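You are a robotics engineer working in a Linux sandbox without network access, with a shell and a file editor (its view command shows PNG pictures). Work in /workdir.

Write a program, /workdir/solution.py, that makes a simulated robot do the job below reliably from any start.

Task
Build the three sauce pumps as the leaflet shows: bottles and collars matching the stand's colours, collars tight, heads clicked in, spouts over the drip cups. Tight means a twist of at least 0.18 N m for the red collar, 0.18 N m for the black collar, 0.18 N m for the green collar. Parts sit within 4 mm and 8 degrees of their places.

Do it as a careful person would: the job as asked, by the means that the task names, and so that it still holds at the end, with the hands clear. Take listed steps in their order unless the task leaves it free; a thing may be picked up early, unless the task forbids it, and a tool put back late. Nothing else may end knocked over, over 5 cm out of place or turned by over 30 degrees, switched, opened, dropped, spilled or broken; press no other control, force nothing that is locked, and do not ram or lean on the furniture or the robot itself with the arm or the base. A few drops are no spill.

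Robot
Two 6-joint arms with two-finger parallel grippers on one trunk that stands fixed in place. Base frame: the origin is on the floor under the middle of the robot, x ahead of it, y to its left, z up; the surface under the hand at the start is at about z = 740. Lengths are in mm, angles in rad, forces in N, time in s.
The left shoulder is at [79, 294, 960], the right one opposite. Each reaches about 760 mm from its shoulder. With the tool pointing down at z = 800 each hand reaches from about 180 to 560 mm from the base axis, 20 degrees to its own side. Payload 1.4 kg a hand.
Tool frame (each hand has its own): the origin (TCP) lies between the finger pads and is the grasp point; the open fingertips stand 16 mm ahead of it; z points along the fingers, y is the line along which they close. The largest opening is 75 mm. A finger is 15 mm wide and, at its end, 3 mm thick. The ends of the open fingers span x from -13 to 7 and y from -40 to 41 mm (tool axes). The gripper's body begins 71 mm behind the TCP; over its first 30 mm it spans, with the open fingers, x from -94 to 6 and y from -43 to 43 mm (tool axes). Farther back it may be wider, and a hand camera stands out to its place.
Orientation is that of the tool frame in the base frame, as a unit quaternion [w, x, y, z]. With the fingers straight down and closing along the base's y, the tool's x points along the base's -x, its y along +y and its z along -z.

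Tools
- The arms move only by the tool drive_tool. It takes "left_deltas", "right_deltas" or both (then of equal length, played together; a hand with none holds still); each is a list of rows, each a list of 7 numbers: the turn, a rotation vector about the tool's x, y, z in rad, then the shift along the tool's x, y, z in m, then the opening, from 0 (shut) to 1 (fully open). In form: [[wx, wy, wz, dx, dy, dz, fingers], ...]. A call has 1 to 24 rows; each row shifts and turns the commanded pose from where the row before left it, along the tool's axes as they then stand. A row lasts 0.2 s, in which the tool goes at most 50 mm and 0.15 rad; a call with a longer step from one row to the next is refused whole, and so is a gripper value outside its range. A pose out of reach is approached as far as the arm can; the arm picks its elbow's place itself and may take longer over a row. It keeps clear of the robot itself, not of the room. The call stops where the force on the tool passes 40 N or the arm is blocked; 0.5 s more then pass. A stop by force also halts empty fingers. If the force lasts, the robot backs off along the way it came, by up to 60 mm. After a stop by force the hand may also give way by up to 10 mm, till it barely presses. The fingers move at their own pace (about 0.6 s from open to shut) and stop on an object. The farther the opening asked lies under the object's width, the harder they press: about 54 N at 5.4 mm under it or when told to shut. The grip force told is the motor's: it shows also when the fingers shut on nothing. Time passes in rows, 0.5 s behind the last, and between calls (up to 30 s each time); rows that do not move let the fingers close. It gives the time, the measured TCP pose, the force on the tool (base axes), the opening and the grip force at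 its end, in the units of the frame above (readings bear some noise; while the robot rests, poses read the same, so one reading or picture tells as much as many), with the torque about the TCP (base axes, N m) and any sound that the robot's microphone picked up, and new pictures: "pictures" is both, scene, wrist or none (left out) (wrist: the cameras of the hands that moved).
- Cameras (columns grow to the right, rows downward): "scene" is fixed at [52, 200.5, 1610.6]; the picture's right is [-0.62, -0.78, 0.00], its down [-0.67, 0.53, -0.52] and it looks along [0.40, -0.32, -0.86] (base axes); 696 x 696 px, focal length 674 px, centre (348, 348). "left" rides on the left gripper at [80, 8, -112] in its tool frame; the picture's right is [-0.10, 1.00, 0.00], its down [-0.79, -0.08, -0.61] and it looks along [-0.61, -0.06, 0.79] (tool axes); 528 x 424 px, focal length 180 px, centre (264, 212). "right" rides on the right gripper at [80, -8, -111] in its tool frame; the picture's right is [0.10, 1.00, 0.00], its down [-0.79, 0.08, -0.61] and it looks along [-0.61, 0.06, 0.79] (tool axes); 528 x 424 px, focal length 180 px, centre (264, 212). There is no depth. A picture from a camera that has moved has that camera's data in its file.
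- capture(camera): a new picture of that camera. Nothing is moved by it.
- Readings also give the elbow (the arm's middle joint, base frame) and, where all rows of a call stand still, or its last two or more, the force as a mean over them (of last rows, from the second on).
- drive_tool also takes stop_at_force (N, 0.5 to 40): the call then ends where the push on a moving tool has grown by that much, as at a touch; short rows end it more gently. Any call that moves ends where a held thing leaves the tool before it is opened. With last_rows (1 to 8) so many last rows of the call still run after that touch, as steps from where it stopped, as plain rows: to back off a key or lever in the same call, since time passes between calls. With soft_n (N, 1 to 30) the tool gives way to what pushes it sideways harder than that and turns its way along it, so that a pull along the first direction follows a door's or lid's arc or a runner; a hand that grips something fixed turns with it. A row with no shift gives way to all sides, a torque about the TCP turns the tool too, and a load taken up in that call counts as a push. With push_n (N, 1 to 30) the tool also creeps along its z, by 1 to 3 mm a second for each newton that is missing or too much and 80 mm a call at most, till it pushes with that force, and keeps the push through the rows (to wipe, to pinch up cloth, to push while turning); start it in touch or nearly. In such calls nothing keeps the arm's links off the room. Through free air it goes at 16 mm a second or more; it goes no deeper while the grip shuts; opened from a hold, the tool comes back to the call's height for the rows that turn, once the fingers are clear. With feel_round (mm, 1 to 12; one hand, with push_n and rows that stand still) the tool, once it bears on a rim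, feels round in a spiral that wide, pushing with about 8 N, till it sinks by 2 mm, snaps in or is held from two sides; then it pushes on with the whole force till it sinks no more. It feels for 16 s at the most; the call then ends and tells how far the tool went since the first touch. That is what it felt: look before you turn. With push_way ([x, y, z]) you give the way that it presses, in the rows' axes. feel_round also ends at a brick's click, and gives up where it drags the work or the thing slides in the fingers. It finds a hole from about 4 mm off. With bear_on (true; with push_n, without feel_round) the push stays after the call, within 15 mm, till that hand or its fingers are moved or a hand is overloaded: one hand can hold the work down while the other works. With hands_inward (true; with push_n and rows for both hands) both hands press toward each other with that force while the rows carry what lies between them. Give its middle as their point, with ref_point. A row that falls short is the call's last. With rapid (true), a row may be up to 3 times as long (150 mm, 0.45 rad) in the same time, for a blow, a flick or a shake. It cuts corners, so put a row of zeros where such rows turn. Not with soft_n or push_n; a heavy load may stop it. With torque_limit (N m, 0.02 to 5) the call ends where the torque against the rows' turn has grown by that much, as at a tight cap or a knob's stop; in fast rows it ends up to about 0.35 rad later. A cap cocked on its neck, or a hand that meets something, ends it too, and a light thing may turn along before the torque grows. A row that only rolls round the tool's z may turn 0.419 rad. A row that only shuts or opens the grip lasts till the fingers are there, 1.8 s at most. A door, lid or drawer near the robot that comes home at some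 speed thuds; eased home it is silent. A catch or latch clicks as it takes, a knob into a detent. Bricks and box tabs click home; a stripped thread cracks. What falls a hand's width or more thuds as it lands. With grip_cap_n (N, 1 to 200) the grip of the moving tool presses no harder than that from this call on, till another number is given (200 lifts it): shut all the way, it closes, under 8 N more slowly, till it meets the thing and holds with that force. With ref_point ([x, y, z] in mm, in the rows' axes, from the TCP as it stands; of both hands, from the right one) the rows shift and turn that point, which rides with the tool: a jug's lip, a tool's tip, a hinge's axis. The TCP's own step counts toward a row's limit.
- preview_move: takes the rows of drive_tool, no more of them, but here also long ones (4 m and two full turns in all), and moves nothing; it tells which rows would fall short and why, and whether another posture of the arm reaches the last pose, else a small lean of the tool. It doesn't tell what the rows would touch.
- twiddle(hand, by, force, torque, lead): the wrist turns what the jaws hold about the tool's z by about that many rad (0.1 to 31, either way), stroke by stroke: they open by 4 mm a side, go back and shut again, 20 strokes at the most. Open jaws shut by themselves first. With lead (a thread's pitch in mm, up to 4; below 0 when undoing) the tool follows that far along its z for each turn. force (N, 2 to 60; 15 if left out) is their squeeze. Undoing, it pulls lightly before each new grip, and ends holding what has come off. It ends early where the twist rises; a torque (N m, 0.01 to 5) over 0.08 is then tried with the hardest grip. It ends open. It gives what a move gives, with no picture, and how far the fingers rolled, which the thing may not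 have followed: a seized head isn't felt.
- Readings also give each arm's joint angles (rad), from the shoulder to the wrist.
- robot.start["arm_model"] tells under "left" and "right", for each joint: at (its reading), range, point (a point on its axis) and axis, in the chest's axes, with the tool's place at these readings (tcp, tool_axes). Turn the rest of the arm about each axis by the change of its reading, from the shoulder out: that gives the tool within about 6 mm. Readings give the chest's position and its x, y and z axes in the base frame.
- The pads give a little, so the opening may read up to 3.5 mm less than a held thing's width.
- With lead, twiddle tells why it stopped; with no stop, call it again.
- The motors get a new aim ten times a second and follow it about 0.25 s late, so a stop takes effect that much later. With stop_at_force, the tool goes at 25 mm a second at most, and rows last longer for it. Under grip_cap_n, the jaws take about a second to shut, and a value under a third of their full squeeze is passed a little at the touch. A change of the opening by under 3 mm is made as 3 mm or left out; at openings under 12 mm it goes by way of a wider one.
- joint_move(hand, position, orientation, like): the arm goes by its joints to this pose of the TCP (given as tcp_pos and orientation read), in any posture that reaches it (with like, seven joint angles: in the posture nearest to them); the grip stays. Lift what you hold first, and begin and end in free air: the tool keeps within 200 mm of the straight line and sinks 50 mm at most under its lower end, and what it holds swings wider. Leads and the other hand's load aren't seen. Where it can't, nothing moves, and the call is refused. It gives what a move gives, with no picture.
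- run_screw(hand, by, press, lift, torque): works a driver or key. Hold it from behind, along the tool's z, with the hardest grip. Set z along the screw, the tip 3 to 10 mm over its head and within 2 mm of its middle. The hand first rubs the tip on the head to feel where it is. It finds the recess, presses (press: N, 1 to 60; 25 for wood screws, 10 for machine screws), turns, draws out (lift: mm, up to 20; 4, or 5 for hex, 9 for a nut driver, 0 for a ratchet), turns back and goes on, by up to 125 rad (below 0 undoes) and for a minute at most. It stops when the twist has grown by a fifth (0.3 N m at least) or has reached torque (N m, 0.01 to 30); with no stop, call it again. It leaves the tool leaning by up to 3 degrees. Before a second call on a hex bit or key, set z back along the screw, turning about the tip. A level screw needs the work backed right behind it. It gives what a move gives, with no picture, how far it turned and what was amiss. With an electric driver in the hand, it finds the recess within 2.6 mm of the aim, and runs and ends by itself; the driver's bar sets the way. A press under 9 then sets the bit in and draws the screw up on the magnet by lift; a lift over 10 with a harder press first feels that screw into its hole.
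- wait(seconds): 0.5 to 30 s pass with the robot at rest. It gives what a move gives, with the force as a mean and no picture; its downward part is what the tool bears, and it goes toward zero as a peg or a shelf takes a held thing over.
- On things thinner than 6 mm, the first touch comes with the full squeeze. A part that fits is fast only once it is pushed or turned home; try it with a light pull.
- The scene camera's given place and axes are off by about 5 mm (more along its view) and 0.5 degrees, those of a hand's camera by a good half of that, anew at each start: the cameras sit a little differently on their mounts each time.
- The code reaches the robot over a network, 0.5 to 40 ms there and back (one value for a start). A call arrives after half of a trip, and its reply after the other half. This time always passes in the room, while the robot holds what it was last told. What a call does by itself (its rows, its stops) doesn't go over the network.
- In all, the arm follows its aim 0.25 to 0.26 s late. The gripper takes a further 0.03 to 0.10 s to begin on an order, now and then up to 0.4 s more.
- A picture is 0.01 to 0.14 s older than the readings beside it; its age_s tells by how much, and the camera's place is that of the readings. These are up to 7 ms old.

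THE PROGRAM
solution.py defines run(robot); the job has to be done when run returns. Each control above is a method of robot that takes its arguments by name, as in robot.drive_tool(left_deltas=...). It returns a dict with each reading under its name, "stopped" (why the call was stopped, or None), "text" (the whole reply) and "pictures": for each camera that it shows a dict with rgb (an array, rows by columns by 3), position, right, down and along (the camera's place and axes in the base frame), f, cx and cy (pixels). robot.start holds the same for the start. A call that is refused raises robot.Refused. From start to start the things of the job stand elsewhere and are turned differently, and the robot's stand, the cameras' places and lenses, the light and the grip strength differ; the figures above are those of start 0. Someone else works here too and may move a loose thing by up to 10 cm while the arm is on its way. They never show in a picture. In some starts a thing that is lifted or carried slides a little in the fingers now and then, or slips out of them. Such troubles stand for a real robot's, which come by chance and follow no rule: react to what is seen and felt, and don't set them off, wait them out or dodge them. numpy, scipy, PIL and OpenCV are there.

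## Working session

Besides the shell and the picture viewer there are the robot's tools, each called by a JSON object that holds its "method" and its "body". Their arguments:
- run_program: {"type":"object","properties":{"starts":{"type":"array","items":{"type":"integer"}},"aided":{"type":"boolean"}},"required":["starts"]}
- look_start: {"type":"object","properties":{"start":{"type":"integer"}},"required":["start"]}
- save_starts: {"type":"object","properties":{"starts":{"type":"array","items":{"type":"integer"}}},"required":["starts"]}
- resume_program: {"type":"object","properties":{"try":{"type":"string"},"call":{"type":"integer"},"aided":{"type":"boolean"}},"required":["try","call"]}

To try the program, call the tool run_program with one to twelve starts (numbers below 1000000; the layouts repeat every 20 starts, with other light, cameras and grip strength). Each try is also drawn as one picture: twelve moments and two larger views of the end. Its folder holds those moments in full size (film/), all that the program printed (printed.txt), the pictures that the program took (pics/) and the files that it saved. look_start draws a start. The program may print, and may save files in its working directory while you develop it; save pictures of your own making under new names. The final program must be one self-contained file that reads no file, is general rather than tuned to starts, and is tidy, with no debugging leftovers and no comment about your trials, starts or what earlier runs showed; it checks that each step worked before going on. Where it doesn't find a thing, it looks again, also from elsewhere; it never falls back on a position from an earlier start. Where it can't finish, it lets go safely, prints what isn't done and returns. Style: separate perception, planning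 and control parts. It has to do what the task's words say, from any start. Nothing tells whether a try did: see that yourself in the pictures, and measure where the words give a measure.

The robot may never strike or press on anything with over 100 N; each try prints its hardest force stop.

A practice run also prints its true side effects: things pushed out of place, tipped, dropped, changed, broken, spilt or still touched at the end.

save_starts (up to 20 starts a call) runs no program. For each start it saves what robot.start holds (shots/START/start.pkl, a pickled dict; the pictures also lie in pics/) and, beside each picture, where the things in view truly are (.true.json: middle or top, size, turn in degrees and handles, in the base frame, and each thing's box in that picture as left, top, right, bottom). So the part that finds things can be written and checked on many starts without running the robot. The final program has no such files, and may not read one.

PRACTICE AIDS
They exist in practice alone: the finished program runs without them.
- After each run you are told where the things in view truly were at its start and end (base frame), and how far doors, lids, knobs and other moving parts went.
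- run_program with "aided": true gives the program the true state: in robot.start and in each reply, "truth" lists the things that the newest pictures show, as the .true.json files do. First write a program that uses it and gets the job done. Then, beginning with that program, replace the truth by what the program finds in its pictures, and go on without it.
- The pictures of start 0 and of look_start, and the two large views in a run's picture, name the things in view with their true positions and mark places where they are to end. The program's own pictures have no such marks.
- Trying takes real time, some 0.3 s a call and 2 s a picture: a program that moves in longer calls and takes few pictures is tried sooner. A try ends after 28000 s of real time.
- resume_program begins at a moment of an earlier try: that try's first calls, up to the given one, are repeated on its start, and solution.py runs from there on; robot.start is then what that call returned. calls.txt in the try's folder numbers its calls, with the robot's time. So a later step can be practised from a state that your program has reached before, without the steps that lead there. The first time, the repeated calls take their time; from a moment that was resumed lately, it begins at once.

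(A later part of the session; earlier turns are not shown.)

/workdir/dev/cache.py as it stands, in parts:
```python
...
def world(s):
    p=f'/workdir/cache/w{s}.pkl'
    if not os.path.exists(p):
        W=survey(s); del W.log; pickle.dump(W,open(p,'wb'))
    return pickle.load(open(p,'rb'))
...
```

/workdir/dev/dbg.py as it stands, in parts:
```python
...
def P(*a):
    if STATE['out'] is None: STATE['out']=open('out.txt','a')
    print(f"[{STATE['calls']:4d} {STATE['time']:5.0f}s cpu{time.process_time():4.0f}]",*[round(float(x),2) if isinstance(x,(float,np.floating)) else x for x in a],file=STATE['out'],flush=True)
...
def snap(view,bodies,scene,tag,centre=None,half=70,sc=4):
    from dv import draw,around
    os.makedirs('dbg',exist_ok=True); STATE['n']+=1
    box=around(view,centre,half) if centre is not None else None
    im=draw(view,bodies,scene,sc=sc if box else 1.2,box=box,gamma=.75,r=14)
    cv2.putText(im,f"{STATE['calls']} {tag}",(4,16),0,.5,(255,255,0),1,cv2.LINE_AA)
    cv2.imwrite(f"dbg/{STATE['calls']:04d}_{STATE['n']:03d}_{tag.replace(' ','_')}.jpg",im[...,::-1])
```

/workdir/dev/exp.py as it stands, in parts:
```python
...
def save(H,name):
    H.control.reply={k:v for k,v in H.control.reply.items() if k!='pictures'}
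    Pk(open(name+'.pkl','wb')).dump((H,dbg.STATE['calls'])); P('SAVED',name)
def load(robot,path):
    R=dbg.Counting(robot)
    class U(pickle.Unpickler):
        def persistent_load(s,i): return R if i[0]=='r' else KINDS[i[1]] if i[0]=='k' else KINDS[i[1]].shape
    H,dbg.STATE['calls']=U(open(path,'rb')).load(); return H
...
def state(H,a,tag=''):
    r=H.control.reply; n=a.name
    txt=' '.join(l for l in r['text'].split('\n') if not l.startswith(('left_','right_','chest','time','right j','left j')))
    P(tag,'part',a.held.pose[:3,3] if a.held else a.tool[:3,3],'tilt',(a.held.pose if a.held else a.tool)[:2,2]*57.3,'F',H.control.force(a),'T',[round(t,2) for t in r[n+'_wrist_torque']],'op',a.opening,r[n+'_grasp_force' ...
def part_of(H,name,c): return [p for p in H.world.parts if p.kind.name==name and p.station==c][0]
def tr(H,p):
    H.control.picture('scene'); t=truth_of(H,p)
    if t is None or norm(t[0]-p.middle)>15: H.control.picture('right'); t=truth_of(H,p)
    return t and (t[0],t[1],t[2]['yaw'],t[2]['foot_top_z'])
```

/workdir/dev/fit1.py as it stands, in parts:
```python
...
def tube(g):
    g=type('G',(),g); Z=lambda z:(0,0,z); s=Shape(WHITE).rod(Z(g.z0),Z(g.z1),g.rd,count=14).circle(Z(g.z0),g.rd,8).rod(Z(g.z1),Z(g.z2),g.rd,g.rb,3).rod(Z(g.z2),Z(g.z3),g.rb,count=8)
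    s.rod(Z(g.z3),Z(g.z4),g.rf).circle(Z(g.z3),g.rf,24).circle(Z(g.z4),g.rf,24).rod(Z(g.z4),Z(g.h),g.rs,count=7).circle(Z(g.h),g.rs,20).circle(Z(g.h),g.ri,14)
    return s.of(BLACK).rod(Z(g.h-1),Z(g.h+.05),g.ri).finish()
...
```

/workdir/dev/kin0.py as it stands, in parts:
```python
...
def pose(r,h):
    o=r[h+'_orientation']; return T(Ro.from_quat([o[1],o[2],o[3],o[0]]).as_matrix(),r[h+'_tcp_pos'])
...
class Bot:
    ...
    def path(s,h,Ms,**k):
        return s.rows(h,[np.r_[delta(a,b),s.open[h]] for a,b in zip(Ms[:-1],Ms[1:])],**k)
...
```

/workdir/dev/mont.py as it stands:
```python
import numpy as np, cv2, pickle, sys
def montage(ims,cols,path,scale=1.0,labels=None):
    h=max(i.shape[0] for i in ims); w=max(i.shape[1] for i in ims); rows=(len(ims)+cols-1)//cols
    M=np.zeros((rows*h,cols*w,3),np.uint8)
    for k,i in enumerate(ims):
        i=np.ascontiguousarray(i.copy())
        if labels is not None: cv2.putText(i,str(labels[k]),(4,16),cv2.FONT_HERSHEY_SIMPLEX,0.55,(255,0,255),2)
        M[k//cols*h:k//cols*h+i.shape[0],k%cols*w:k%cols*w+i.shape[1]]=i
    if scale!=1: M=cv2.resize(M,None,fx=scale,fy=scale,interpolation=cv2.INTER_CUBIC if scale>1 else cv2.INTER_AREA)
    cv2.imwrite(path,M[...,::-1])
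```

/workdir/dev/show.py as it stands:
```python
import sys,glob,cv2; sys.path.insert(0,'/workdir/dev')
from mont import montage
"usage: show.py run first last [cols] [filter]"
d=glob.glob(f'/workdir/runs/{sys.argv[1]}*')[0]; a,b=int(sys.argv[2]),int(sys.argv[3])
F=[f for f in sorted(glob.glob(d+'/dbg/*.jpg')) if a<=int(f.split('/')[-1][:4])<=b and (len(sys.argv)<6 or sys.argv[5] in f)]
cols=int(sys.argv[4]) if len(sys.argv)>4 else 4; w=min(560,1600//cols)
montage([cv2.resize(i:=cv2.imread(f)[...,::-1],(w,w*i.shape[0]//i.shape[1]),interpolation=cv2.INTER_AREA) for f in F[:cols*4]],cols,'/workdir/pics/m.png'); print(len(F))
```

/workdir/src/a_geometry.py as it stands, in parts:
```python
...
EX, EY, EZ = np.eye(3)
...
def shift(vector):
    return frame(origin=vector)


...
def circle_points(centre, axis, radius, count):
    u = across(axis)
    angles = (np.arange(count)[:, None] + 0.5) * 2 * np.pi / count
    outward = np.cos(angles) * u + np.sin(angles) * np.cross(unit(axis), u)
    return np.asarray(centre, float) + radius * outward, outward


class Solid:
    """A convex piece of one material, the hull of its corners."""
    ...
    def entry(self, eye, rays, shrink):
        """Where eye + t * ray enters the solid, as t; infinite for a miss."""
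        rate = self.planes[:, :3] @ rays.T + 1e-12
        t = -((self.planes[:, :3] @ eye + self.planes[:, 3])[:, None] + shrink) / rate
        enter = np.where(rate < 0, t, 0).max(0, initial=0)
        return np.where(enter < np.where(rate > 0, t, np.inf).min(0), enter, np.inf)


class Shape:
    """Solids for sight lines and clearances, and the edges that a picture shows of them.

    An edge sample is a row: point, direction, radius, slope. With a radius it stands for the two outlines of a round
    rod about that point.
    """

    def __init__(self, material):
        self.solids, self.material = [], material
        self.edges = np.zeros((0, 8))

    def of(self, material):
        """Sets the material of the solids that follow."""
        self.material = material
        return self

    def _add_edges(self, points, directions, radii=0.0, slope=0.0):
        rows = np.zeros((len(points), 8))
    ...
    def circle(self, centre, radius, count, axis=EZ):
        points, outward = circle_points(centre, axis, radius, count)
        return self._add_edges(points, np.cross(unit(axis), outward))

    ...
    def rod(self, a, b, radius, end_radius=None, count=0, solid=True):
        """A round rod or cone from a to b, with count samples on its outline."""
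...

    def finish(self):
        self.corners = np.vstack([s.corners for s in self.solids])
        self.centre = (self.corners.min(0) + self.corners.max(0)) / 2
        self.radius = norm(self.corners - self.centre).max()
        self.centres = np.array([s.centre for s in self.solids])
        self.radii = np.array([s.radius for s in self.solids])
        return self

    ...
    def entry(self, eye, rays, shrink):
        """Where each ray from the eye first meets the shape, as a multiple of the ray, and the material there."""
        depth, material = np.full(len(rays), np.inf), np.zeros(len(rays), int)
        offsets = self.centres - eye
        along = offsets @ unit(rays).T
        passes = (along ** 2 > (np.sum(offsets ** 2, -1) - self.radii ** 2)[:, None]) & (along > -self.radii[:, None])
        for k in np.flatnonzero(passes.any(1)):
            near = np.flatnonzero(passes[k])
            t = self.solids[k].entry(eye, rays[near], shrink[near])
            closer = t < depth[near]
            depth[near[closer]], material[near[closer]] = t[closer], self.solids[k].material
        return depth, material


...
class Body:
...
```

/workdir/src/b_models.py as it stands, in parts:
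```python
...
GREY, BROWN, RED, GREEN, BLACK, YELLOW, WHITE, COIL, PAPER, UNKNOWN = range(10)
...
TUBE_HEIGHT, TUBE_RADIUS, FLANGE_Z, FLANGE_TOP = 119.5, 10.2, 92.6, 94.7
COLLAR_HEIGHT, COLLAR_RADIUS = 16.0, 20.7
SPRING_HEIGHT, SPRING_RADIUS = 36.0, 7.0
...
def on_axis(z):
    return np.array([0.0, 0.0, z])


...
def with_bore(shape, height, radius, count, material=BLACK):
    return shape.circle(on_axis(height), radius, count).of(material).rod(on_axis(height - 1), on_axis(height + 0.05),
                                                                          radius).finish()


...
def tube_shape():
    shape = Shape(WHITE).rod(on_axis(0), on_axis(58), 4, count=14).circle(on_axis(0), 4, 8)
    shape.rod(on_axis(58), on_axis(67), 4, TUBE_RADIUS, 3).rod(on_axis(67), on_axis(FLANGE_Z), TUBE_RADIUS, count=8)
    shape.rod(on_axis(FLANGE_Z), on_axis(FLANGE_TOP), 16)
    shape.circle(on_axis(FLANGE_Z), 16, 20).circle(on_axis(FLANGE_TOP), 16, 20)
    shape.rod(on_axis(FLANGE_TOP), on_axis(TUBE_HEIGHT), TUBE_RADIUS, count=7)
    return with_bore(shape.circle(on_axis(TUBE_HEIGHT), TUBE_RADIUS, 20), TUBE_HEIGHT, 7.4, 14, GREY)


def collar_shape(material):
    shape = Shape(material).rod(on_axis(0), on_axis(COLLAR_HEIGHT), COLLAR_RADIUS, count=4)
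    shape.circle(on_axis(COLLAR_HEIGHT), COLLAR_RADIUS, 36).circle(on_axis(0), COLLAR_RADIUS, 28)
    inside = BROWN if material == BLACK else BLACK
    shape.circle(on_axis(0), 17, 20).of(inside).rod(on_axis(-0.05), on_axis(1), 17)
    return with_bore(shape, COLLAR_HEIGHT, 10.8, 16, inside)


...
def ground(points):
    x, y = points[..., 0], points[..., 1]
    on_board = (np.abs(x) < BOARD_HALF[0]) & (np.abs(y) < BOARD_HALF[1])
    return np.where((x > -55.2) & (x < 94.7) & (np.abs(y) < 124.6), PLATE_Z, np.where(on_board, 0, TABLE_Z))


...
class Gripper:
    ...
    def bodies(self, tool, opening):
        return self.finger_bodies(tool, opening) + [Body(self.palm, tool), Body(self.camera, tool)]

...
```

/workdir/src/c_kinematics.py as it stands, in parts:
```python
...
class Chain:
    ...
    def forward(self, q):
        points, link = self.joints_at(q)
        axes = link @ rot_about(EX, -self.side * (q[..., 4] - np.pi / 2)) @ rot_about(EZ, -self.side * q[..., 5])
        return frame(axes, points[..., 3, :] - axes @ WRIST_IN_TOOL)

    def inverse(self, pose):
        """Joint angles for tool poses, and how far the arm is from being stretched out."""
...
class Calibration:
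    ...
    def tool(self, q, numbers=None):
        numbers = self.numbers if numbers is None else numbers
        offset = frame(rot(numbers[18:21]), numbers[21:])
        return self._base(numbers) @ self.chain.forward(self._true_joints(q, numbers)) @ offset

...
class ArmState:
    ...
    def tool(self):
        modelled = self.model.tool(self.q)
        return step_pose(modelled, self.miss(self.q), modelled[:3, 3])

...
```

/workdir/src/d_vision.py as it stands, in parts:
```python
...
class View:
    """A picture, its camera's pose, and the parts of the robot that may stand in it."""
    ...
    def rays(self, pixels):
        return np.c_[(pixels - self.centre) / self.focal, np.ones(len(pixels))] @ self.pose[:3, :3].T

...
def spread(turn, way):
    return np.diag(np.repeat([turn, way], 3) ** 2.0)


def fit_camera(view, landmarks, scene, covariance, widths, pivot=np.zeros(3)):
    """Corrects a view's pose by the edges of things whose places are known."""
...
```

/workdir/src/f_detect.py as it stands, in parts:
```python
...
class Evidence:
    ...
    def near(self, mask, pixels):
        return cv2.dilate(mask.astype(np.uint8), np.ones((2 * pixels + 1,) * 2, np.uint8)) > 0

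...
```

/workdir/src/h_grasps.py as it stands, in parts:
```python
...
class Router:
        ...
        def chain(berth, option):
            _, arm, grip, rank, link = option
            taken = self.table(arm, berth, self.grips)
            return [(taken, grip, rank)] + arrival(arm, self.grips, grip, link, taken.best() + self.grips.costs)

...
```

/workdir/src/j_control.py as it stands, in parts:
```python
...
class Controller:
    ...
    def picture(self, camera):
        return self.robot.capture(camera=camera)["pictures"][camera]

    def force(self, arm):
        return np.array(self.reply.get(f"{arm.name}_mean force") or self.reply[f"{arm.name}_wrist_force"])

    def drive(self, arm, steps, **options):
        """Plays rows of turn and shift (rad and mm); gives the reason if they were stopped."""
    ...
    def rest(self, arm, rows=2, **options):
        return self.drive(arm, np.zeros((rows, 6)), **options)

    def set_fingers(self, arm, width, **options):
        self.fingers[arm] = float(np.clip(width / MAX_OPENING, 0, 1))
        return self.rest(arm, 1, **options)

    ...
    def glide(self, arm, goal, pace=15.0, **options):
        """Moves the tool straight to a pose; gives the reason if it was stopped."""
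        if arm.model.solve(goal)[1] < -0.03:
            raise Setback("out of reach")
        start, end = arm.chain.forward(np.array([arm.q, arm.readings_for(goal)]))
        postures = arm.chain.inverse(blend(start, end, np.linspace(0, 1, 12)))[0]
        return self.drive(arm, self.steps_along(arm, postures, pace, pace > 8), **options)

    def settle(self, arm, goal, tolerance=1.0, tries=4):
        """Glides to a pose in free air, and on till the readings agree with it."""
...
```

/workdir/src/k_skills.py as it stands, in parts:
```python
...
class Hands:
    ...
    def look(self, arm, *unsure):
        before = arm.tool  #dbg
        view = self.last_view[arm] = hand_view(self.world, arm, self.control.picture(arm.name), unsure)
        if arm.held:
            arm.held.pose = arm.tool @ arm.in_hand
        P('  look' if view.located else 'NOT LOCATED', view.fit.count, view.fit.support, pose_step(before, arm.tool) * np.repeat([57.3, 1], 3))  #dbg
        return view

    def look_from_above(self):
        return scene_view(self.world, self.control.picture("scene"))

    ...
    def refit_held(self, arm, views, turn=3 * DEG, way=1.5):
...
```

View /workdir/pics/m.png

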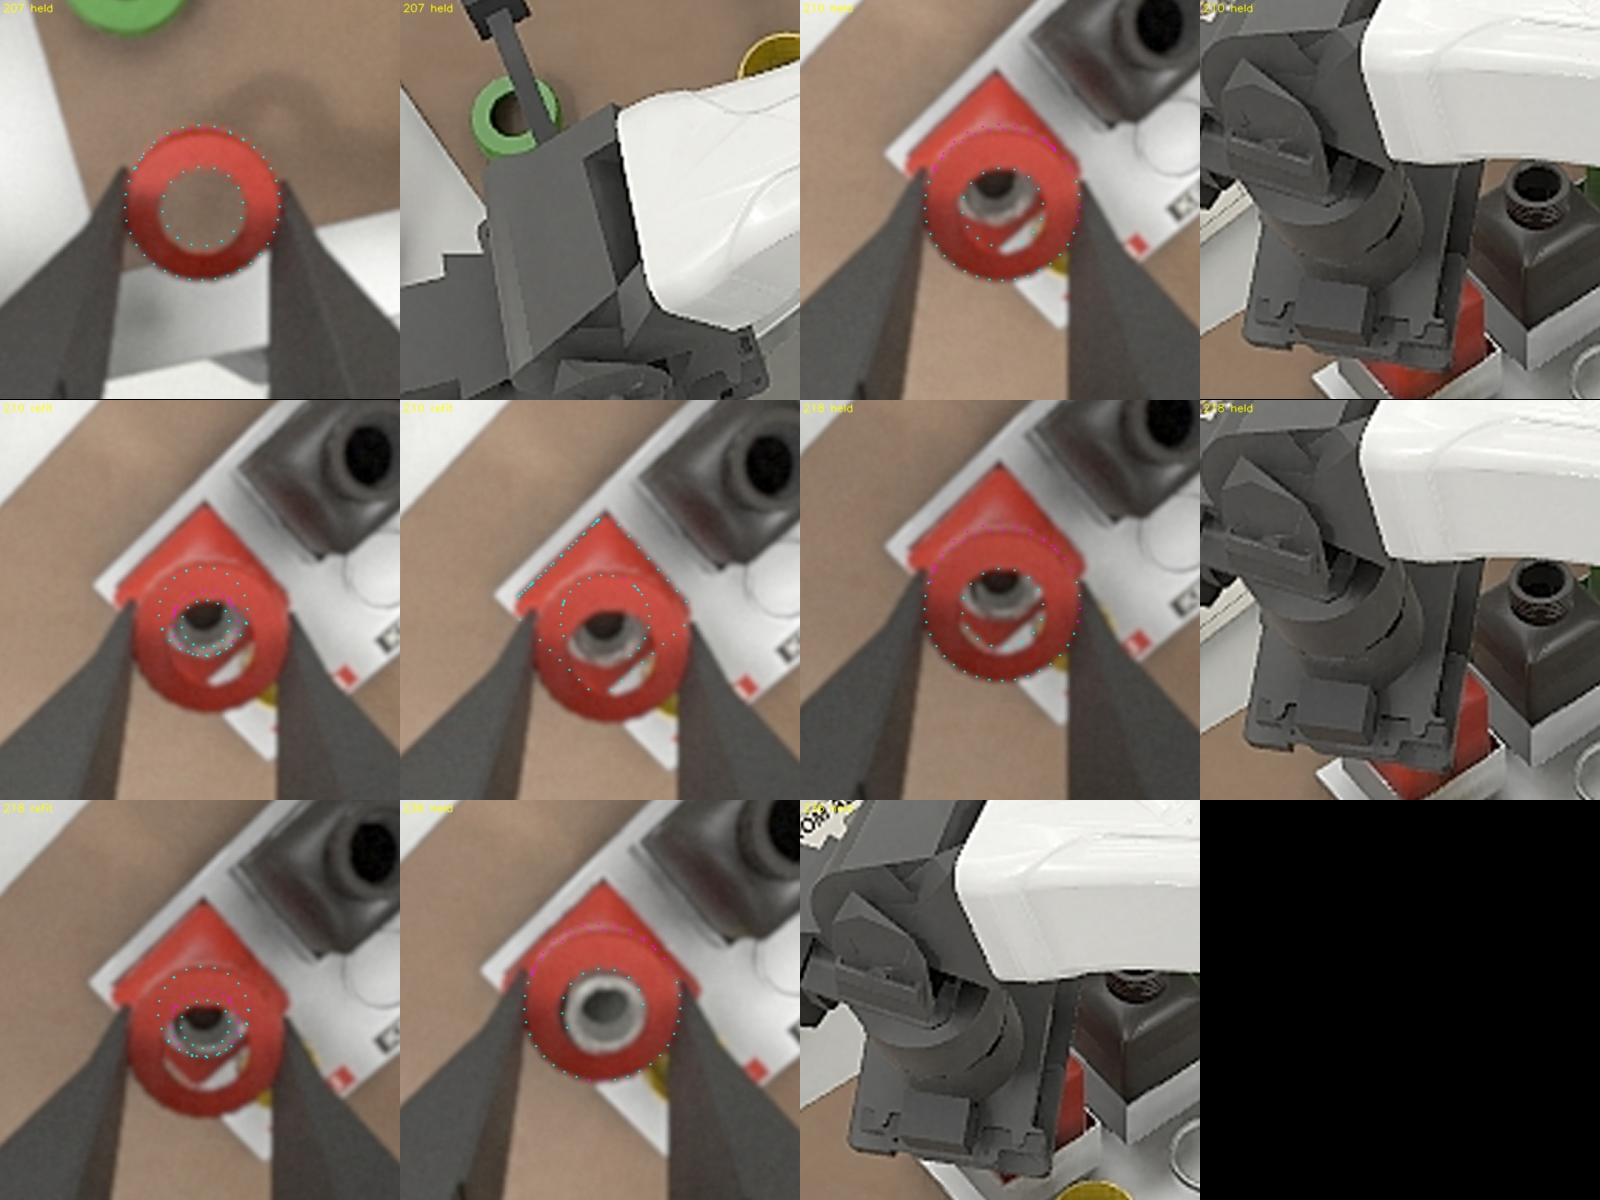

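```bash
cd /workdir && cat > solution.py <<'E'
import sys; sys.path[:0]=['/workdir/src','/workdir/dev']
from exp import *
def run(robot):
    H=load(robot,'/workdir/runs/016_start0/over.pkl'); C=H.control; a=H.world.arms[1]; p=a.held; tube=part_of(H,'tube','red')
    goal=p.pose.copy(); goal[2,3]=123
    C.glide(a,goal@inverse(a.in_hand),4); state(H,a); P(tr(H,p))
    way=list(map(float,a.tool[:3,:3].T@-EZ))
    C.rest(a,4,push_n=8,feel_round=5,push_way=way); state(H,a,'feel'); P(C.reply['text'][-700:]); P(tr(H,p),tr(H,tube))
    V=[H.look(a),H.look_from_above()]; H.refit_held(a,V); state(H,a); save(H,'on')
E
```

```text
(no output)
```

{"method": "resume_program", "body": {"try": "016_start0", "call": 223, "aided": true}}

```text
start 0: the program ran to its end; ended at 259 s after 7 calls; force stops 0; side effects: pu collar chilli is still touched; picture: runs/017_start0/film.png
truly, at the start (base frame, mm): red bottle middle [504.0, 114.0, 802.0], turned 72.0 degrees; pump tube middle [582.0, -368.0, 765.0], turned 13.0 degrees; spring middle [673.0, -444.0, 758.0], turned 175.0 degrees; drip cup middle [320.0, -197.0, 756.0], turned 167.0 degrees; black bottle middle [608.0, 36.0, 802.0], turned 72.0 degrees; pump tube middle [410.0, -356.0, 762.0], turned -51.0 degrees; spring middle [672.0, -324.0, 747.0], turned -90.0 degrees; drip cup middle [469.0, 10.0, 760.0], turned 178.0 degrees; green bottle middle [610.0, 115.0, 802.0], turned -90.0 degrees; pump tube middle [615.0, -500.0, 816.0], turned -90.0 degrees; spring middle [471.0, -542.0, 768.0], turned -133.0 degrees; drip cup middle [365.0, 26.0, 760.0], turned -90.0 degrees; red collar middle [359.0, 131.0, 758.0], turned -92.0 degrees; pump head middle [377.0, -428.0, 760.0], turned -178.0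 degrees; black collar middle [301.0, -17.0, 748.0], turned 26.0 degrees; pump head middle [383.0, -271.0, 760.0], turned 85.0 degrees
truly, at the end (base frame, mm): red bottle middle [543.0, -110.0, 811.0], turned 0.0 degrees; pump tube middle [584.0, -368.0, 765.0], turned 13.0 degrees; spring middle [673.0, -444.0, 758.0], turned 175.0 degrees; drip cup middle [319.0, -197.0, 756.0], turned 167.0 degrees; black bottle middle [545.0, -190.0, 810.0], turned 89.0 degrees; pump tube middle [544.0, -110.0, 829.0], turned 55.0 degrees; spring middle [672.0, -324.0, 747.0], turned -90.0 degrees; drip cup middle [479.0, -110.0, 768.0], turned 8.0 degrees; green bottle middle [544.0, -269.0, 810.0], turned -90.0 degrees; pump tube middle [545.0, -269.0, 828.0], turned -21.0 degrees; drip cup middle [365.0, 26.0, 760.0], turned -90.0 degrees; red collar middle [545.0, -110.0, 884.0], turned -124.0 degrees; pump head middle [377.0, -428.0, 760.0], turned -178.0 degrees; black collar middle [301.0, -17.0, 748.0], turned 26.0 degrees; pump head middle [383.0, -271.0, 760.0], turned 85.0 degrees; green collar middle [430.0, 136.0, 758.0], turned -90.0 degrees
```

```bash
cd /workdir && cat runs/017*/out.txt | cut -c1-450; tail -5 runs/017*/printed.txt; python dev/show.py 017 205 300 4
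```

```text
[ 224   242s cpu   1]  part [ 60.   79.5 122.9] tilt [0.1 0.1] F [3.  1.9 1.5] T [-0.02, 0.0, -0.03] op 40.3 42.0 
[ 225   242s cpu   1] (array([ 58.,  81., 135.]), 0, -124.0, [877.0, 893.0])
[ 226   259s cpu   1] feel part [ 55.5  81.6 118.3] tilt [-4.4  2.4] F [-1.4  0.2  9.5] T [0.04, 0.17, 0.04] op 40.3 41.6 the right tool went since the first touch: [-5.3, -0.3, 1.3]
[ 226   259s cpu   1] asp_force: 0.1
left_joint angles: [-0.766, -0.108, 0.0, 1.763, 1.197, 1.56, -0.403]
left_elbow: [53.9, 293.9, 1221.8]
right_tcp_pos: [536.0, -90.1, 901.7]
right_orientation: [0.038, 0.883, -0.403, 0.238]
right_wrist_force: [-1.7, -4.3, 8.7]
right_mean force: [-1.37, 0.23, 9.51]
right_wrist_torque: [0.04, 0.17, 0.04]
right_opening: 40.3
right_grasp_force: 41.6
right_joint angles: [0.634, 0.838, 0.0, 1.112, 1.011, 2.025, -1.695]
right_elbow: [233.9, -172.1, 1137.1]
right joints allow a turn about the tool's z of: [1.571, -0.349]
the right tool went since the first touch: [-5.3, -0.3, 1.3]
chest position: [-0.1, -0.2, 960.0]
chest axes: [[1.0, 0.0, 0.0001], [0.0, 1.0, 0.0], [-0.0001, 0.0, 1.0]]
[ 228   259s cpu   1] (array([ 55.,  80., 134.]), 5, -124.0, [874.0, 894.0]) (array([54., 80., 79.]), 3, 55.0, [768.0, 890.0])
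[ 229   259s cpu   1]   look 335 0.69 [-0.4 -0.4 -0.3  2.4 -2.8  3.3]
[ 230   259s cpu   1]   in hand red collar [ 0.  -0.8  0.   0.1 -0.1 -0.3] 33 0.69
[ 230   259s cpu   1]  part [ 58.   78.9 121.9] tilt [-4.4  2.2] F [-1.4  0.2  9.5] T [0.04, 0.17, 0.04] op 40.3 41.6 the right tool went since the first touch: [-5.3, -0.3, 1.3]
[ 230   259s cpu   1] SAVED on
2
```

```bash
cd /workdir
cat > solution.py <<'E'
import sys; sys.path[:0]=['/workdir/src','/workdir/dev']
from exp import *
def run(robot):
    H=load(robot,'/workdir/runs/016_start0/over.pkl'); C=H.control; a=H.world.arms[1]; p=a.held; tube=part_of(H,'tube','red')
    a.in_hand=inverse(a.tool)@shift((-1.9,1.3,4))@p.pose; p.pose=a.tool@a.in_hand; ih=a.in_hand
    goal=p.pose.copy(); goal[:3,3]=(58.5,82.5,126)
    C.settle(a,goal@inverse(ih),.7); state(H,a); P(tr(H,p),tr(H,tube)); snap(H.look(a),[],[],'before',p.middle,50,6)
    C.set_fingers(a,47); C.rest(a,4); a.held=None; state(H,a); P(tr(H,p),tr(H,tube)); snap(H.look(a,p),[],[],'open',p.middle,50,6)
    for k in range(3):
        if tr(H,p)[0][2]<122: break
        C.set_fingers(a,0,grip_cap_n=5); C.rest(a); state(H,a); P(tr(H,p)); C.set_fingers(a,47); C.rest(a,4); P(tr(H,p),tr(H,tube)); snap(H.look(a,p),[],[],'again',p.middle,50,6)
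    save(H,'drop')
E
```

```text
(no output)
```

{"method": "resume_program", "body": {"try": "016_start0", "call": 223, "aided": true}}

```text
start 0: the program ran to its end; ended at 262 s after 39 calls; force stops 0; side effects: none; picture: runs/018_start0/film.png
truly, at the start (base frame, mm): red bottle middle [504.0, 114.0, 802.0], turned 72.0 degrees; pump tube middle [582.0, -368.0, 765.0], turned 13.0 degrees; spring middle [673.0, -444.0, 758.0], turned 175.0 degrees; drip cup middle [320.0, -197.0, 756.0], turned 167.0 degrees; black bottle middle [608.0, 36.0, 802.0], turned 72.0 degrees; pump tube middle [410.0, -356.0, 762.0], turned -51.0 degrees; spring middle [672.0, -324.0, 747.0], turned -90.0 degrees; drip cup middle [469.0, 10.0, 760.0], turned 178.0 degrees; green bottle middle [610.0, 115.0, 802.0], turned -90.0 degrees; pump tube middle [615.0, -500.0, 816.0], turned -90.0 degrees; spring middle [471.0, -542.0, 768.0], turned -133.0 degrees; drip cup middle [365.0, 26.0, 760.0], turned -90.0 degrees; red collar middle [359.0, 131.0, 758.0], turned -92.0 degrees; pump head middle [377.0, -428.0, 760.0], turned -178.0 degrees; black collar middle [301.0, -17.0, 748.0], turned 26.0 degrees; pump head middle [383.0, -271.0, 760.0], turned 85.0 degrees
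truly, at the end (base frame, mm): red bottle middle [546.0, -109.0, 810.0], turned 0.0 degrees; pump tube middle [584.0, -368.0, 765.0], turned 13.0 degrees; spring middle [673.0, -444.0, 758.0], turned 175.0 degrees; drip cup middle [319.0, -197.0, 756.0], turned 167.0 degrees; black bottle middle [545.0, -190.0, 810.0], turned 89.0 degrees; pump tube middle [547.0, -109.0, 828.0], turned 55.0 degrees; drip cup middle [479.0, -110.0, 768.0], turned 8.0 degrees; green bottle middle [544.0, -269.0, 810.0], turned -90.0 degrees; pump tube middle [545.0, -269.0, 828.0], turned -21.0 degrees; spring middle [471.0, -542.0, 768.0], turned -133.0 degrees; drip cup middle [365.0, 26.0, 760.0], turned -90.0 degrees; red collar middle [550.0, -108.0, 880.0], turned -124.0 degrees; pump head middle [377.0, -428.0, 760.0], turned -178.0 degrees; black collar middle [301.0, -17.0, 748.0], turned 26.0 degrees; pump head middle [383.0, -271.0, 760.0], turned 85.0 degrees; green collar middle [430.0, 136.0, 758.0], turned -90.0 degrees
```

```bash
cd /workdir && ls -d runs/01[789]*; d=$(ls -d runs/*|tail -1); cat $d/out.txt | cut -c1-250; tail -5 $d/printed.txt; python dev/show.py ${d#runs/} 205 300 4
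```

```text
runs/017_start0
runs/018_start0
[ 227   244s cpu   0]  part [ 58.7  82.6 124.7] tilt [-0.  -0.1] F [8.3 6.9 3.7] T [-0.05, 0.09, 0.04] op 40.3 41.9 
[ 229   244s cpu   1] (array([ 59.,  82., 133.]), 0, -124.0, [874.0, 891.0]) (array([57., 80., 78.]), 0, 55.0, [768.0, 888.0])
[ 230   244s cpu   1]   look 317 0.69 [-0.1  0.1  0.1 -0.2 -0.6 -0.8]
[ 232   246s cpu   1]  part [ 59.2  83.7 142.7] tilt [ 13.2 -15. ] F [ 0.1 -0.2  0.2] T [0.0, -0.02, -0.03] op 47.4 0.1 
[ 234   246s cpu   1] (array([ 58.,  81., 130.]), 24, -122.0, [861.0, 898.0]) (array([57., 81., 78.]), 0, 55.0, [768.0, 888.0])
[ 235   246s cpu   1]   look 318 0.69 [ 0.1  0.  -0.1  0.3 -0.3  0.4]
[ 238   249s cpu   1]  part [ 59.3  83.3 143.1] tilt [ 13.2 -15. ] F [0.7 0.3 0.4] T [0.01, -0.02, -0.02] op 42.8 6.9 
[ 239   249s cpu   1] (array([ 59.,  82., 130.]), 20, -123.0, [863.0, 898.0])
[ 243   251s cpu   1] (array([ 59.,  82., 130.]), 27, -123.0, [860.0, 900.0]) (array([57., 81., 78.]), 0, 55.0, [768.0, 888.0])
[ 244   251s cpu   1]   look 317 0.68 [ 0.  -0.   0.   0.3  0.1 -0.1]
[ 247   254s cpu   1]  part [ 60.   83.  143.2] tilt [ 13.2 -15. ] F [-0.5 -0.1  0.3] T [0.02, -0.02, 0.03] op 42.8 6.6 
[ 248   254s cpu   1] (array([ 60.,  82., 130.]), 26, -124.0, [861.0, 900.0])
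[ 252   257s cpu   1] (array([ 60.,  82., 130.]), 28, -124.0, [860.0, 900.0]) (array([57., 81., 78.]), 0, 55.0, [768.0, 888.0])
[ 253   257s cpu   1]   look 316 0.69 [ 0.   0.  -0.1 -0.1 -0.1  0.2]
[ 256   260s cpu   1]  part [ 59.7  83.  143.3] tilt [ 13.2 -15. ] F [-0.3 -0.4 -0.2] T [-0.02, -0.01, 0.02] op 42.5 6.3 
[ 257   260s cpu   1] (array([ 60.,  82., 131.]), 28, -124.0, [860.0, 901.0])
[ 261   262s cpu   1] (array([ 60.,  82., 130.]), 28, -124.0, [859.0, 901.0]) (array([57., 81., 78.]), 0, 55.0, [768.0, 888.0])
[ 262   262s cpu   1]   look 319 0.67 [ 0.  -0.   0.   0.   0.2 -0. ]
[ 262   262s cpu   1] SAVED drop
5
```

View /workdir/pics/m.png

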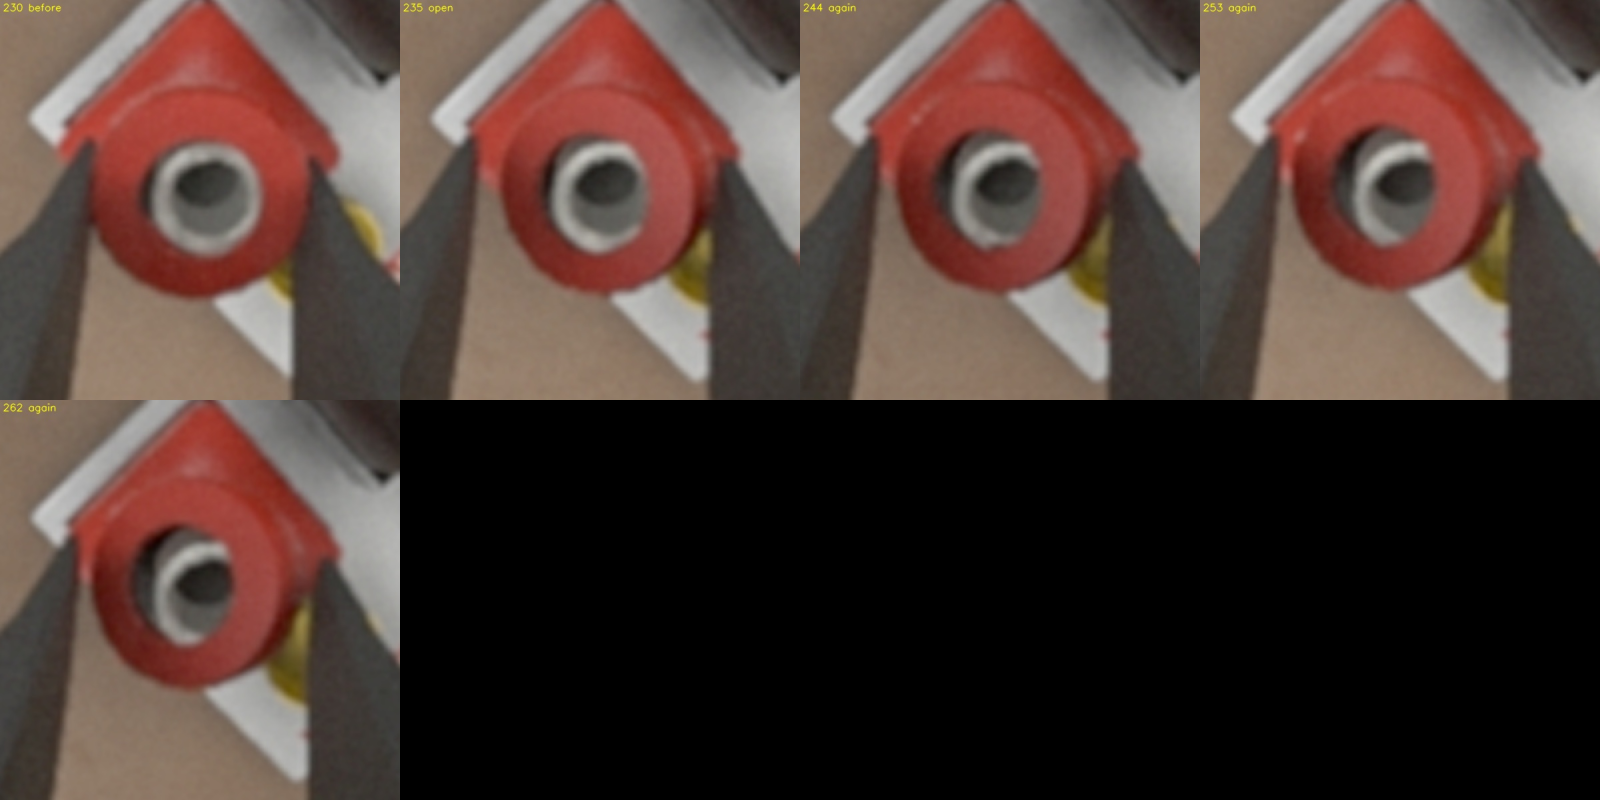

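```bash
cd /workdir
cat > solution.py <<'E'
import sys; sys.path[:0]=['/workdir/src','/workdir/dev']
from exp import *
np.set_printoptions(precision=2)
def run(robot):
    H=load(robot,'/workdir/runs/016_start0/over.pkl'); C=H.control; a=H.world.arms[1]; p=a.held
    C.glide(a,shift(25*EZ)@a.tool)
    def rd(): return a.chain.forward(a.q)
    def cam():
        T=a.tool; v=View(C.picture('right'),T@a.mount,GRIPPER.bodies(inverse(a.mount),a.opening)[:3]+[Body(p.shape,inverse(a.mount)@a.in_hand)])
        fit_camera(v,FIXTURE,H.world.bodies(),spread(.01,3),(2.5,1.2,.7,.7),inverse(a.mount)[:3,3]); return (v.pose@inverse(a.mount))[:3,3]
    r0=rd()[:3,3]; c0=cam()
    def show(t): P(t,'read',rd()[:3,3]-r0,'cam',cam()-c0,'F',C.force(a))
    show('0')
    for k in range(4): C.rest(a,3); show('rest')
    def row(d,t=np.zeros(3)): return np.r_[t,rd()[:3,:3].T@d]
    rng=np.random.default_rng(1); tot=np.zeros(3); moves=[(1,0,0),(0,.7,0),(-.5,0,0),(0,0,-1),(-1,-1.2,0),(.5,.5,1)]
    for mode in ('plain','dither'):
        for m in [(0,0,0)]+moves:
            m=np.array(m,float); tot+=m
            if mode=='plain': C.drive(a,[row(m)]); show(f'plain {tot}'); C.rest(a,6); show('   rested')
            else:
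                offs=[np.zeros(6)]+[row(np.array([1,1,.7])*A*(-1)**k) for k,A in enumerate((3,2.4,1.9,1.5,1.1,.8,.5))]+[np.zeros(6)]
                rows=np.diff(offs,axis=0); rows[0]+=row(m); C.drive(a,rows); show(f'dither {tot}')
E
```

```text
(no output)
```

{"method": "resume_program", "body": {"try": "016_start0", "call": 223}}

```text
start 0: the program ran to its end; ended at 280 s after 53 calls; force stops 0; side effects: pu collar chilli is still touched; picture: runs/019_start0/film.png
truly, at the start (base frame, mm): red bottle middle [504.0, 114.0, 802.0], turned 72.0 degrees; pump tube middle [582.0, -368.0, 765.0], turned 13.0 degrees; spring middle [673.0, -444.0, 758.0], turned 175.0 degrees; drip cup middle [320.0, -197.0, 756.0], turned 167.0 degrees; black bottle middle [608.0, 36.0, 802.0], turned 72.0 degrees; pump tube middle [410.0, -356.0, 762.0], turned -51.0 degrees; spring middle [672.0, -324.0, 747.0], turned -90.0 degrees; drip cup middle [469.0, 10.0, 760.0], turned 178.0 degrees; green bottle middle [610.0, 115.0, 802.0], turned -90.0 degrees; pump tube middle [615.0, -500.0, 816.0], turned -90.0 degrees; spring middle [471.0, -542.0, 768.0], turned -133.0 degrees; drip cup middle [365.0, 26.0, 760.0], turned -90.0 degrees; red collar middle [359.0, 131.0, 758.0], turned -92.0 degrees; pump head middle [377.0, -428.0, 760.0], turned -178.0 degrees; black collar middle [301.0, -17.0, 748.0], turned 26.0 degrees; pump head middle [383.0, -271.0, 760.0], turned 85.0 degrees
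truly, at the end (base frame, mm): red bottle middle [546.0, -109.0, 810.0], turned 0.0 degrees; pump tube middle [584.0, -368.0, 765.0], turned 13.0 degrees; spring middle [673.0, -444.0, 758.0], turned 175.0 degrees; drip cup middle [319.0, -197.0, 756.0], turned 167.0 degrees; black bottle middle [545.0, -190.0, 810.0], turned 89.0 degrees; pump tube middle [547.0, -109.0, 828.0], turned 55.0 degrees; spring middle [672.0, -324.0, 747.0], turned -90.0 degrees; drip cup middle [479.0, -110.0, 768.0], turned 8.0 degrees; green bottle middle [544.0, -269.0, 810.0], turned -90.0 degrees; pump tube middle [545.0, -269.0, 828.0], turned -21.0 degrees; drip cup middle [365.0, 26.0, 760.0], turned -90.0 degrees; red collar middle [548.0, -110.0, 920.0], turned -124.0 degrees; pump head middle [377.0, -428.0, 760.0], turned -178.0 degrees; black collar middle [301.0, -17.0, 748.0], turned 26.0 degrees; pump head middle [383.0, -271.0, 760.0], turned 85.0 degrees; green collar middle [430.0, 136.0, 758.0], turned -90.0 degrees
```

```bash
cd /workdir && d=$(ls -d runs/*|tail -1); cat $d/out.txt | cut -c21-250; tail -5 $d/printed.txt
```

```text
] 0 read [0. 0. 0.] cam [ 0.23 -0.09  0.47] F [-10.3  -7.5  -2.3]
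] rest read [0.3 0.1 0.3] cam [ 0.25 -0.02  0.46] F [-5.01 -3.72 -1.7 ]
] rest read [0.3 0.1 0.3] cam [0.33 0.09 0.41] F [-4.82 -3.23 -1.31]
] rest read [0.3 0.1 0.3] cam [ 0.31 -0.02  0.42] F [-4.3  -2.88 -0.77]
] rest read [0.3 0.1 0.3] cam [ 0.4  -0.06  0.4 ] F [-4.   -2.76 -1.13]
] plain [0. 0. 0.] read [0.4 0.1 0.3] cam [ 0.39 -0.09  0.37] F [-3.68 -2.51 -1.14]
]    rested read [0.4 0.1 0.3] cam [ 0.4  -0.01  0.4 ] F [-3.6  -2.52 -0.82]
] plain [1. 0. 0.] read [1.3 0.2 1.1] cam [ 1.09 -0.1   1.13] F [-6.9 -5.  -3.1]
]    rested read [1.3 0.2 1.3] cam [ 1.1  -0.04  1.18] F [-5.73 -3.56 -1.52]
] plain [1.  0.7 0. ] read [1.4 1.  1.1] cam [1.48 0.31 0.87] F [-6.  -3.  -1.7]
]    rested read [1.4 1.1 1.2] cam [1.38 0.4  0.86] F [-5.18 -3.67 -1.45]
] plain [0.5 0.7 0. ] read [0.8 0.7 0.1] cam [ 0.69  0.06 -0.48] F [2.  2.5 1.1]
]    rested read [0.8 0.7 0. ] cam [ 0.69  0.05 -0.5 ] F [2.76 2.04 0.95]
] plain [ 0.5  0.7 -1. ] read [-0.5  0.3 -2.4] cam [-0.43 -0.68 -3.14] F [6.1 4.6 0.9]
]    rested read [-0.6  0.3 -2.4] cam [-0.4  -0.65 -3.08] F [5.17 3.89 1.01]
] plain [-0.5 -0.5 -1. ] read [-1.9 -1.  -2.2] cam [-1.84 -1.7  -2.45] F [-0.3  0.9  0.3]
]    rested read [-1.6 -0.7 -1.7] cam [-1.3  -1.38 -1.73] F [-2.64 -1.99 -1.42]
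] plain [0. 0. 0.] read [-1.   0.2  1. ] cam [-0.67 -0.94  0.82] F [-5.3 -4.  -1.9]
]    rested read [-1.   0.3  1. ] cam [-0.46 -0.81  0.77] F [-4.49 -3.45 -1.18]
] dither [0. 0. 0.] read [0.  0.1 0.8] cam [ 0.19 -0.79  0.5 ] F [-4.5 -3.4 -2.1]
] dither [1. 0. 0.] read [ 0.7 -0.4  1. ] cam [ 1.06 -1.    0.79] F [-5.2 -3.4 -1.2]
] dither [1.  0.7 0. ] read [0.6 1.3 0.7] cam [ 1.36 -0.66  0.22] F [-4.3 -2.8 -0.9]
] dither [0.5 0.7 0. ] read [-0.1 -0.1 -0.7] cam [ 0.04 -1.21 -1.43] F [5.  3.6 0. ]
] dither [ 0.5  0.7 -1. ] read [-0.3  0.3 -0.8] cam [ 0.23 -1.4  -1.01] F [-2.9 -3.1 -0.6]
] dither [-0.5 -0.5 -1. ] read [-0.5 -1.  -0.5] cam [-0.26 -1.59 -0.64] F [-4.8 -3.  -1.5]
] dither [0. 0. 0.] read [-0.5 -0.5  0.4] cam [-0.2  -1.54  0.1 ] F [-3.1 -3.5 -1.8]
```

```bash
cd /workdir
python - <<'E'
s=open('src/a_geometry.py').read()
s=s.replace('''    rod about that point.
    """

    def __init__(self, material):
        self.solids, self.material = [], material
''','''    rod about that point. screens are the solids that stop sight lines; they are the same unless the thing is hollow.
    """

    def __init__(self, material):
        self.solids, self.screens, self.material = [], [], material
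''')
s=s.replace('''    def finish(self):
        self.corners = np.vstack([s.corners for s in self.solids])
''','''    def hollow(self, section):
        """Lets sight lines meet only the ring that this convex section, as pairs of radius and z, sweeps about z."""
        outward = circle_points(np.zeros(3), EZ, 1.008, 14)[0]
        for pair in zip(outward, np.roll(outward, 1, 0)):
            self.screens.append(Solid([r * way + z * EZ for r, z in section for way in pair], self.material))
        return self

    def finish(self):
        self.screens = self.screens or self.solids
        self.corners = np.vstack([s.corners for s in self.solids])
''')
s=s.replace('''        self.centres = np.array([s.centre for s in self.solids])
        self.radii = np.array([s.radius for s in self.solids])''','''        self.centres = np.array([s.centre for s in self.screens])
        self.radii = np.array([s.radius for s in self.screens])''')
s=s.replace('''            t = self.solids[k].entry(eye, rays[near], shrink[near])
            closer = t < depth[near]
            depth[near[closer]], material[near[closer]] = t[closer], self.solids[k].material''','''            t = self.screens[k].entry(eye, rays[near], shrink[near])
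            closer = t < depth[near]
            depth[near[closer]], material[near[closer]] = t[closer], self.screens[k].material''')
open('src/a_geometry.py','w').write(s)
s=open('src/b_models.py').read()
s=s.replace('''    inside = BROWN if material == BLACK else BLACK
    shape.circle(on_axis(0), 17, 20).of(inside).rod(on_axis(-0.05), on_axis(1), 17)
    return with_bore(shape, COLLAR_HEIGHT, 10.8, 16, inside)
''','''    shape.circle(on_axis(0), 17, 20).circle(on_axis(COLLAR_HEIGHT), COLLAR_HOLE, 28)
    return shape.hollow([(COLLAR_HOLE, COLLAR_HEIGHT), (COLLAR_RADIUS, COLLAR_HEIGHT), (COLLAR_RADIUS, 0), (17, 0),
                         (COLLAR_HOLE, COLLAR_CEILING)]).finish()
''').replace("COLLAR_HEIGHT, COLLAR_RADIUS = 16.0, 20.7","COLLAR_HEIGHT, COLLAR_RADIUS, COLLAR_HOLE, COLLAR_CEILING = 16.0, 20.7, 10.8, 14.0")
s=s.replace("TUBE_HEIGHT, 7.4, 14, GREY)","TUBE_HEIGHT, 7.4, 24, GREY)").replace("shape.circle(on_axis(TUBE_HEIGHT), TUBE_RADIUS, 20)","shape.circle(on_axis(TUBE_HEIGHT), TUBE_RADIUS, 28)")
open('src/b_models.py','w').write(s)
E
grep -n "Solid.entry\|shrink" src/a_geometry.py | head; ls runs/018_start0/pics | tail -30 | tr '\n' ' '
```

```text
145:    def entry(self, eye, rays, shrink):
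148:        t = -((self.planes[:, :3] @ eye + self.planes[:, 3])[:, None] + shrink) / rate
245:    def entry(self, eye, rays, shrink):
253:            t = self.screens[k].entry(eye, rays[near], shrink[near])
272:def first_hits(bodies, eye, rays, shrink=0.0):
275:    directions, shrink = unit(rays), np.broadcast_to(shrink, len(rays))
282:            t, met = body.shape.entry((eye - body.pose[:3, 3]) @ turn, rays[near] @ turn, shrink[near])
270_scene.json 270_scene.png 273_scene.json 273_scene.png 276_scene.json 276_scene.png 277_scene.json 277_scene.png 278_right.json 278_right.png 279_scene.json 279_scene.png 282_scene.json 282_scene.png 285_scene.json 285_scene.png 286_scene.json 286_scene.png 287_right.json 287_right.png 288_scene.json 288_scene.png 291_scene.json 291_scene.png 294_scene.json 294_scene.png 295_scene.json 295_scene.png 296_right.json 296_right.png 
```

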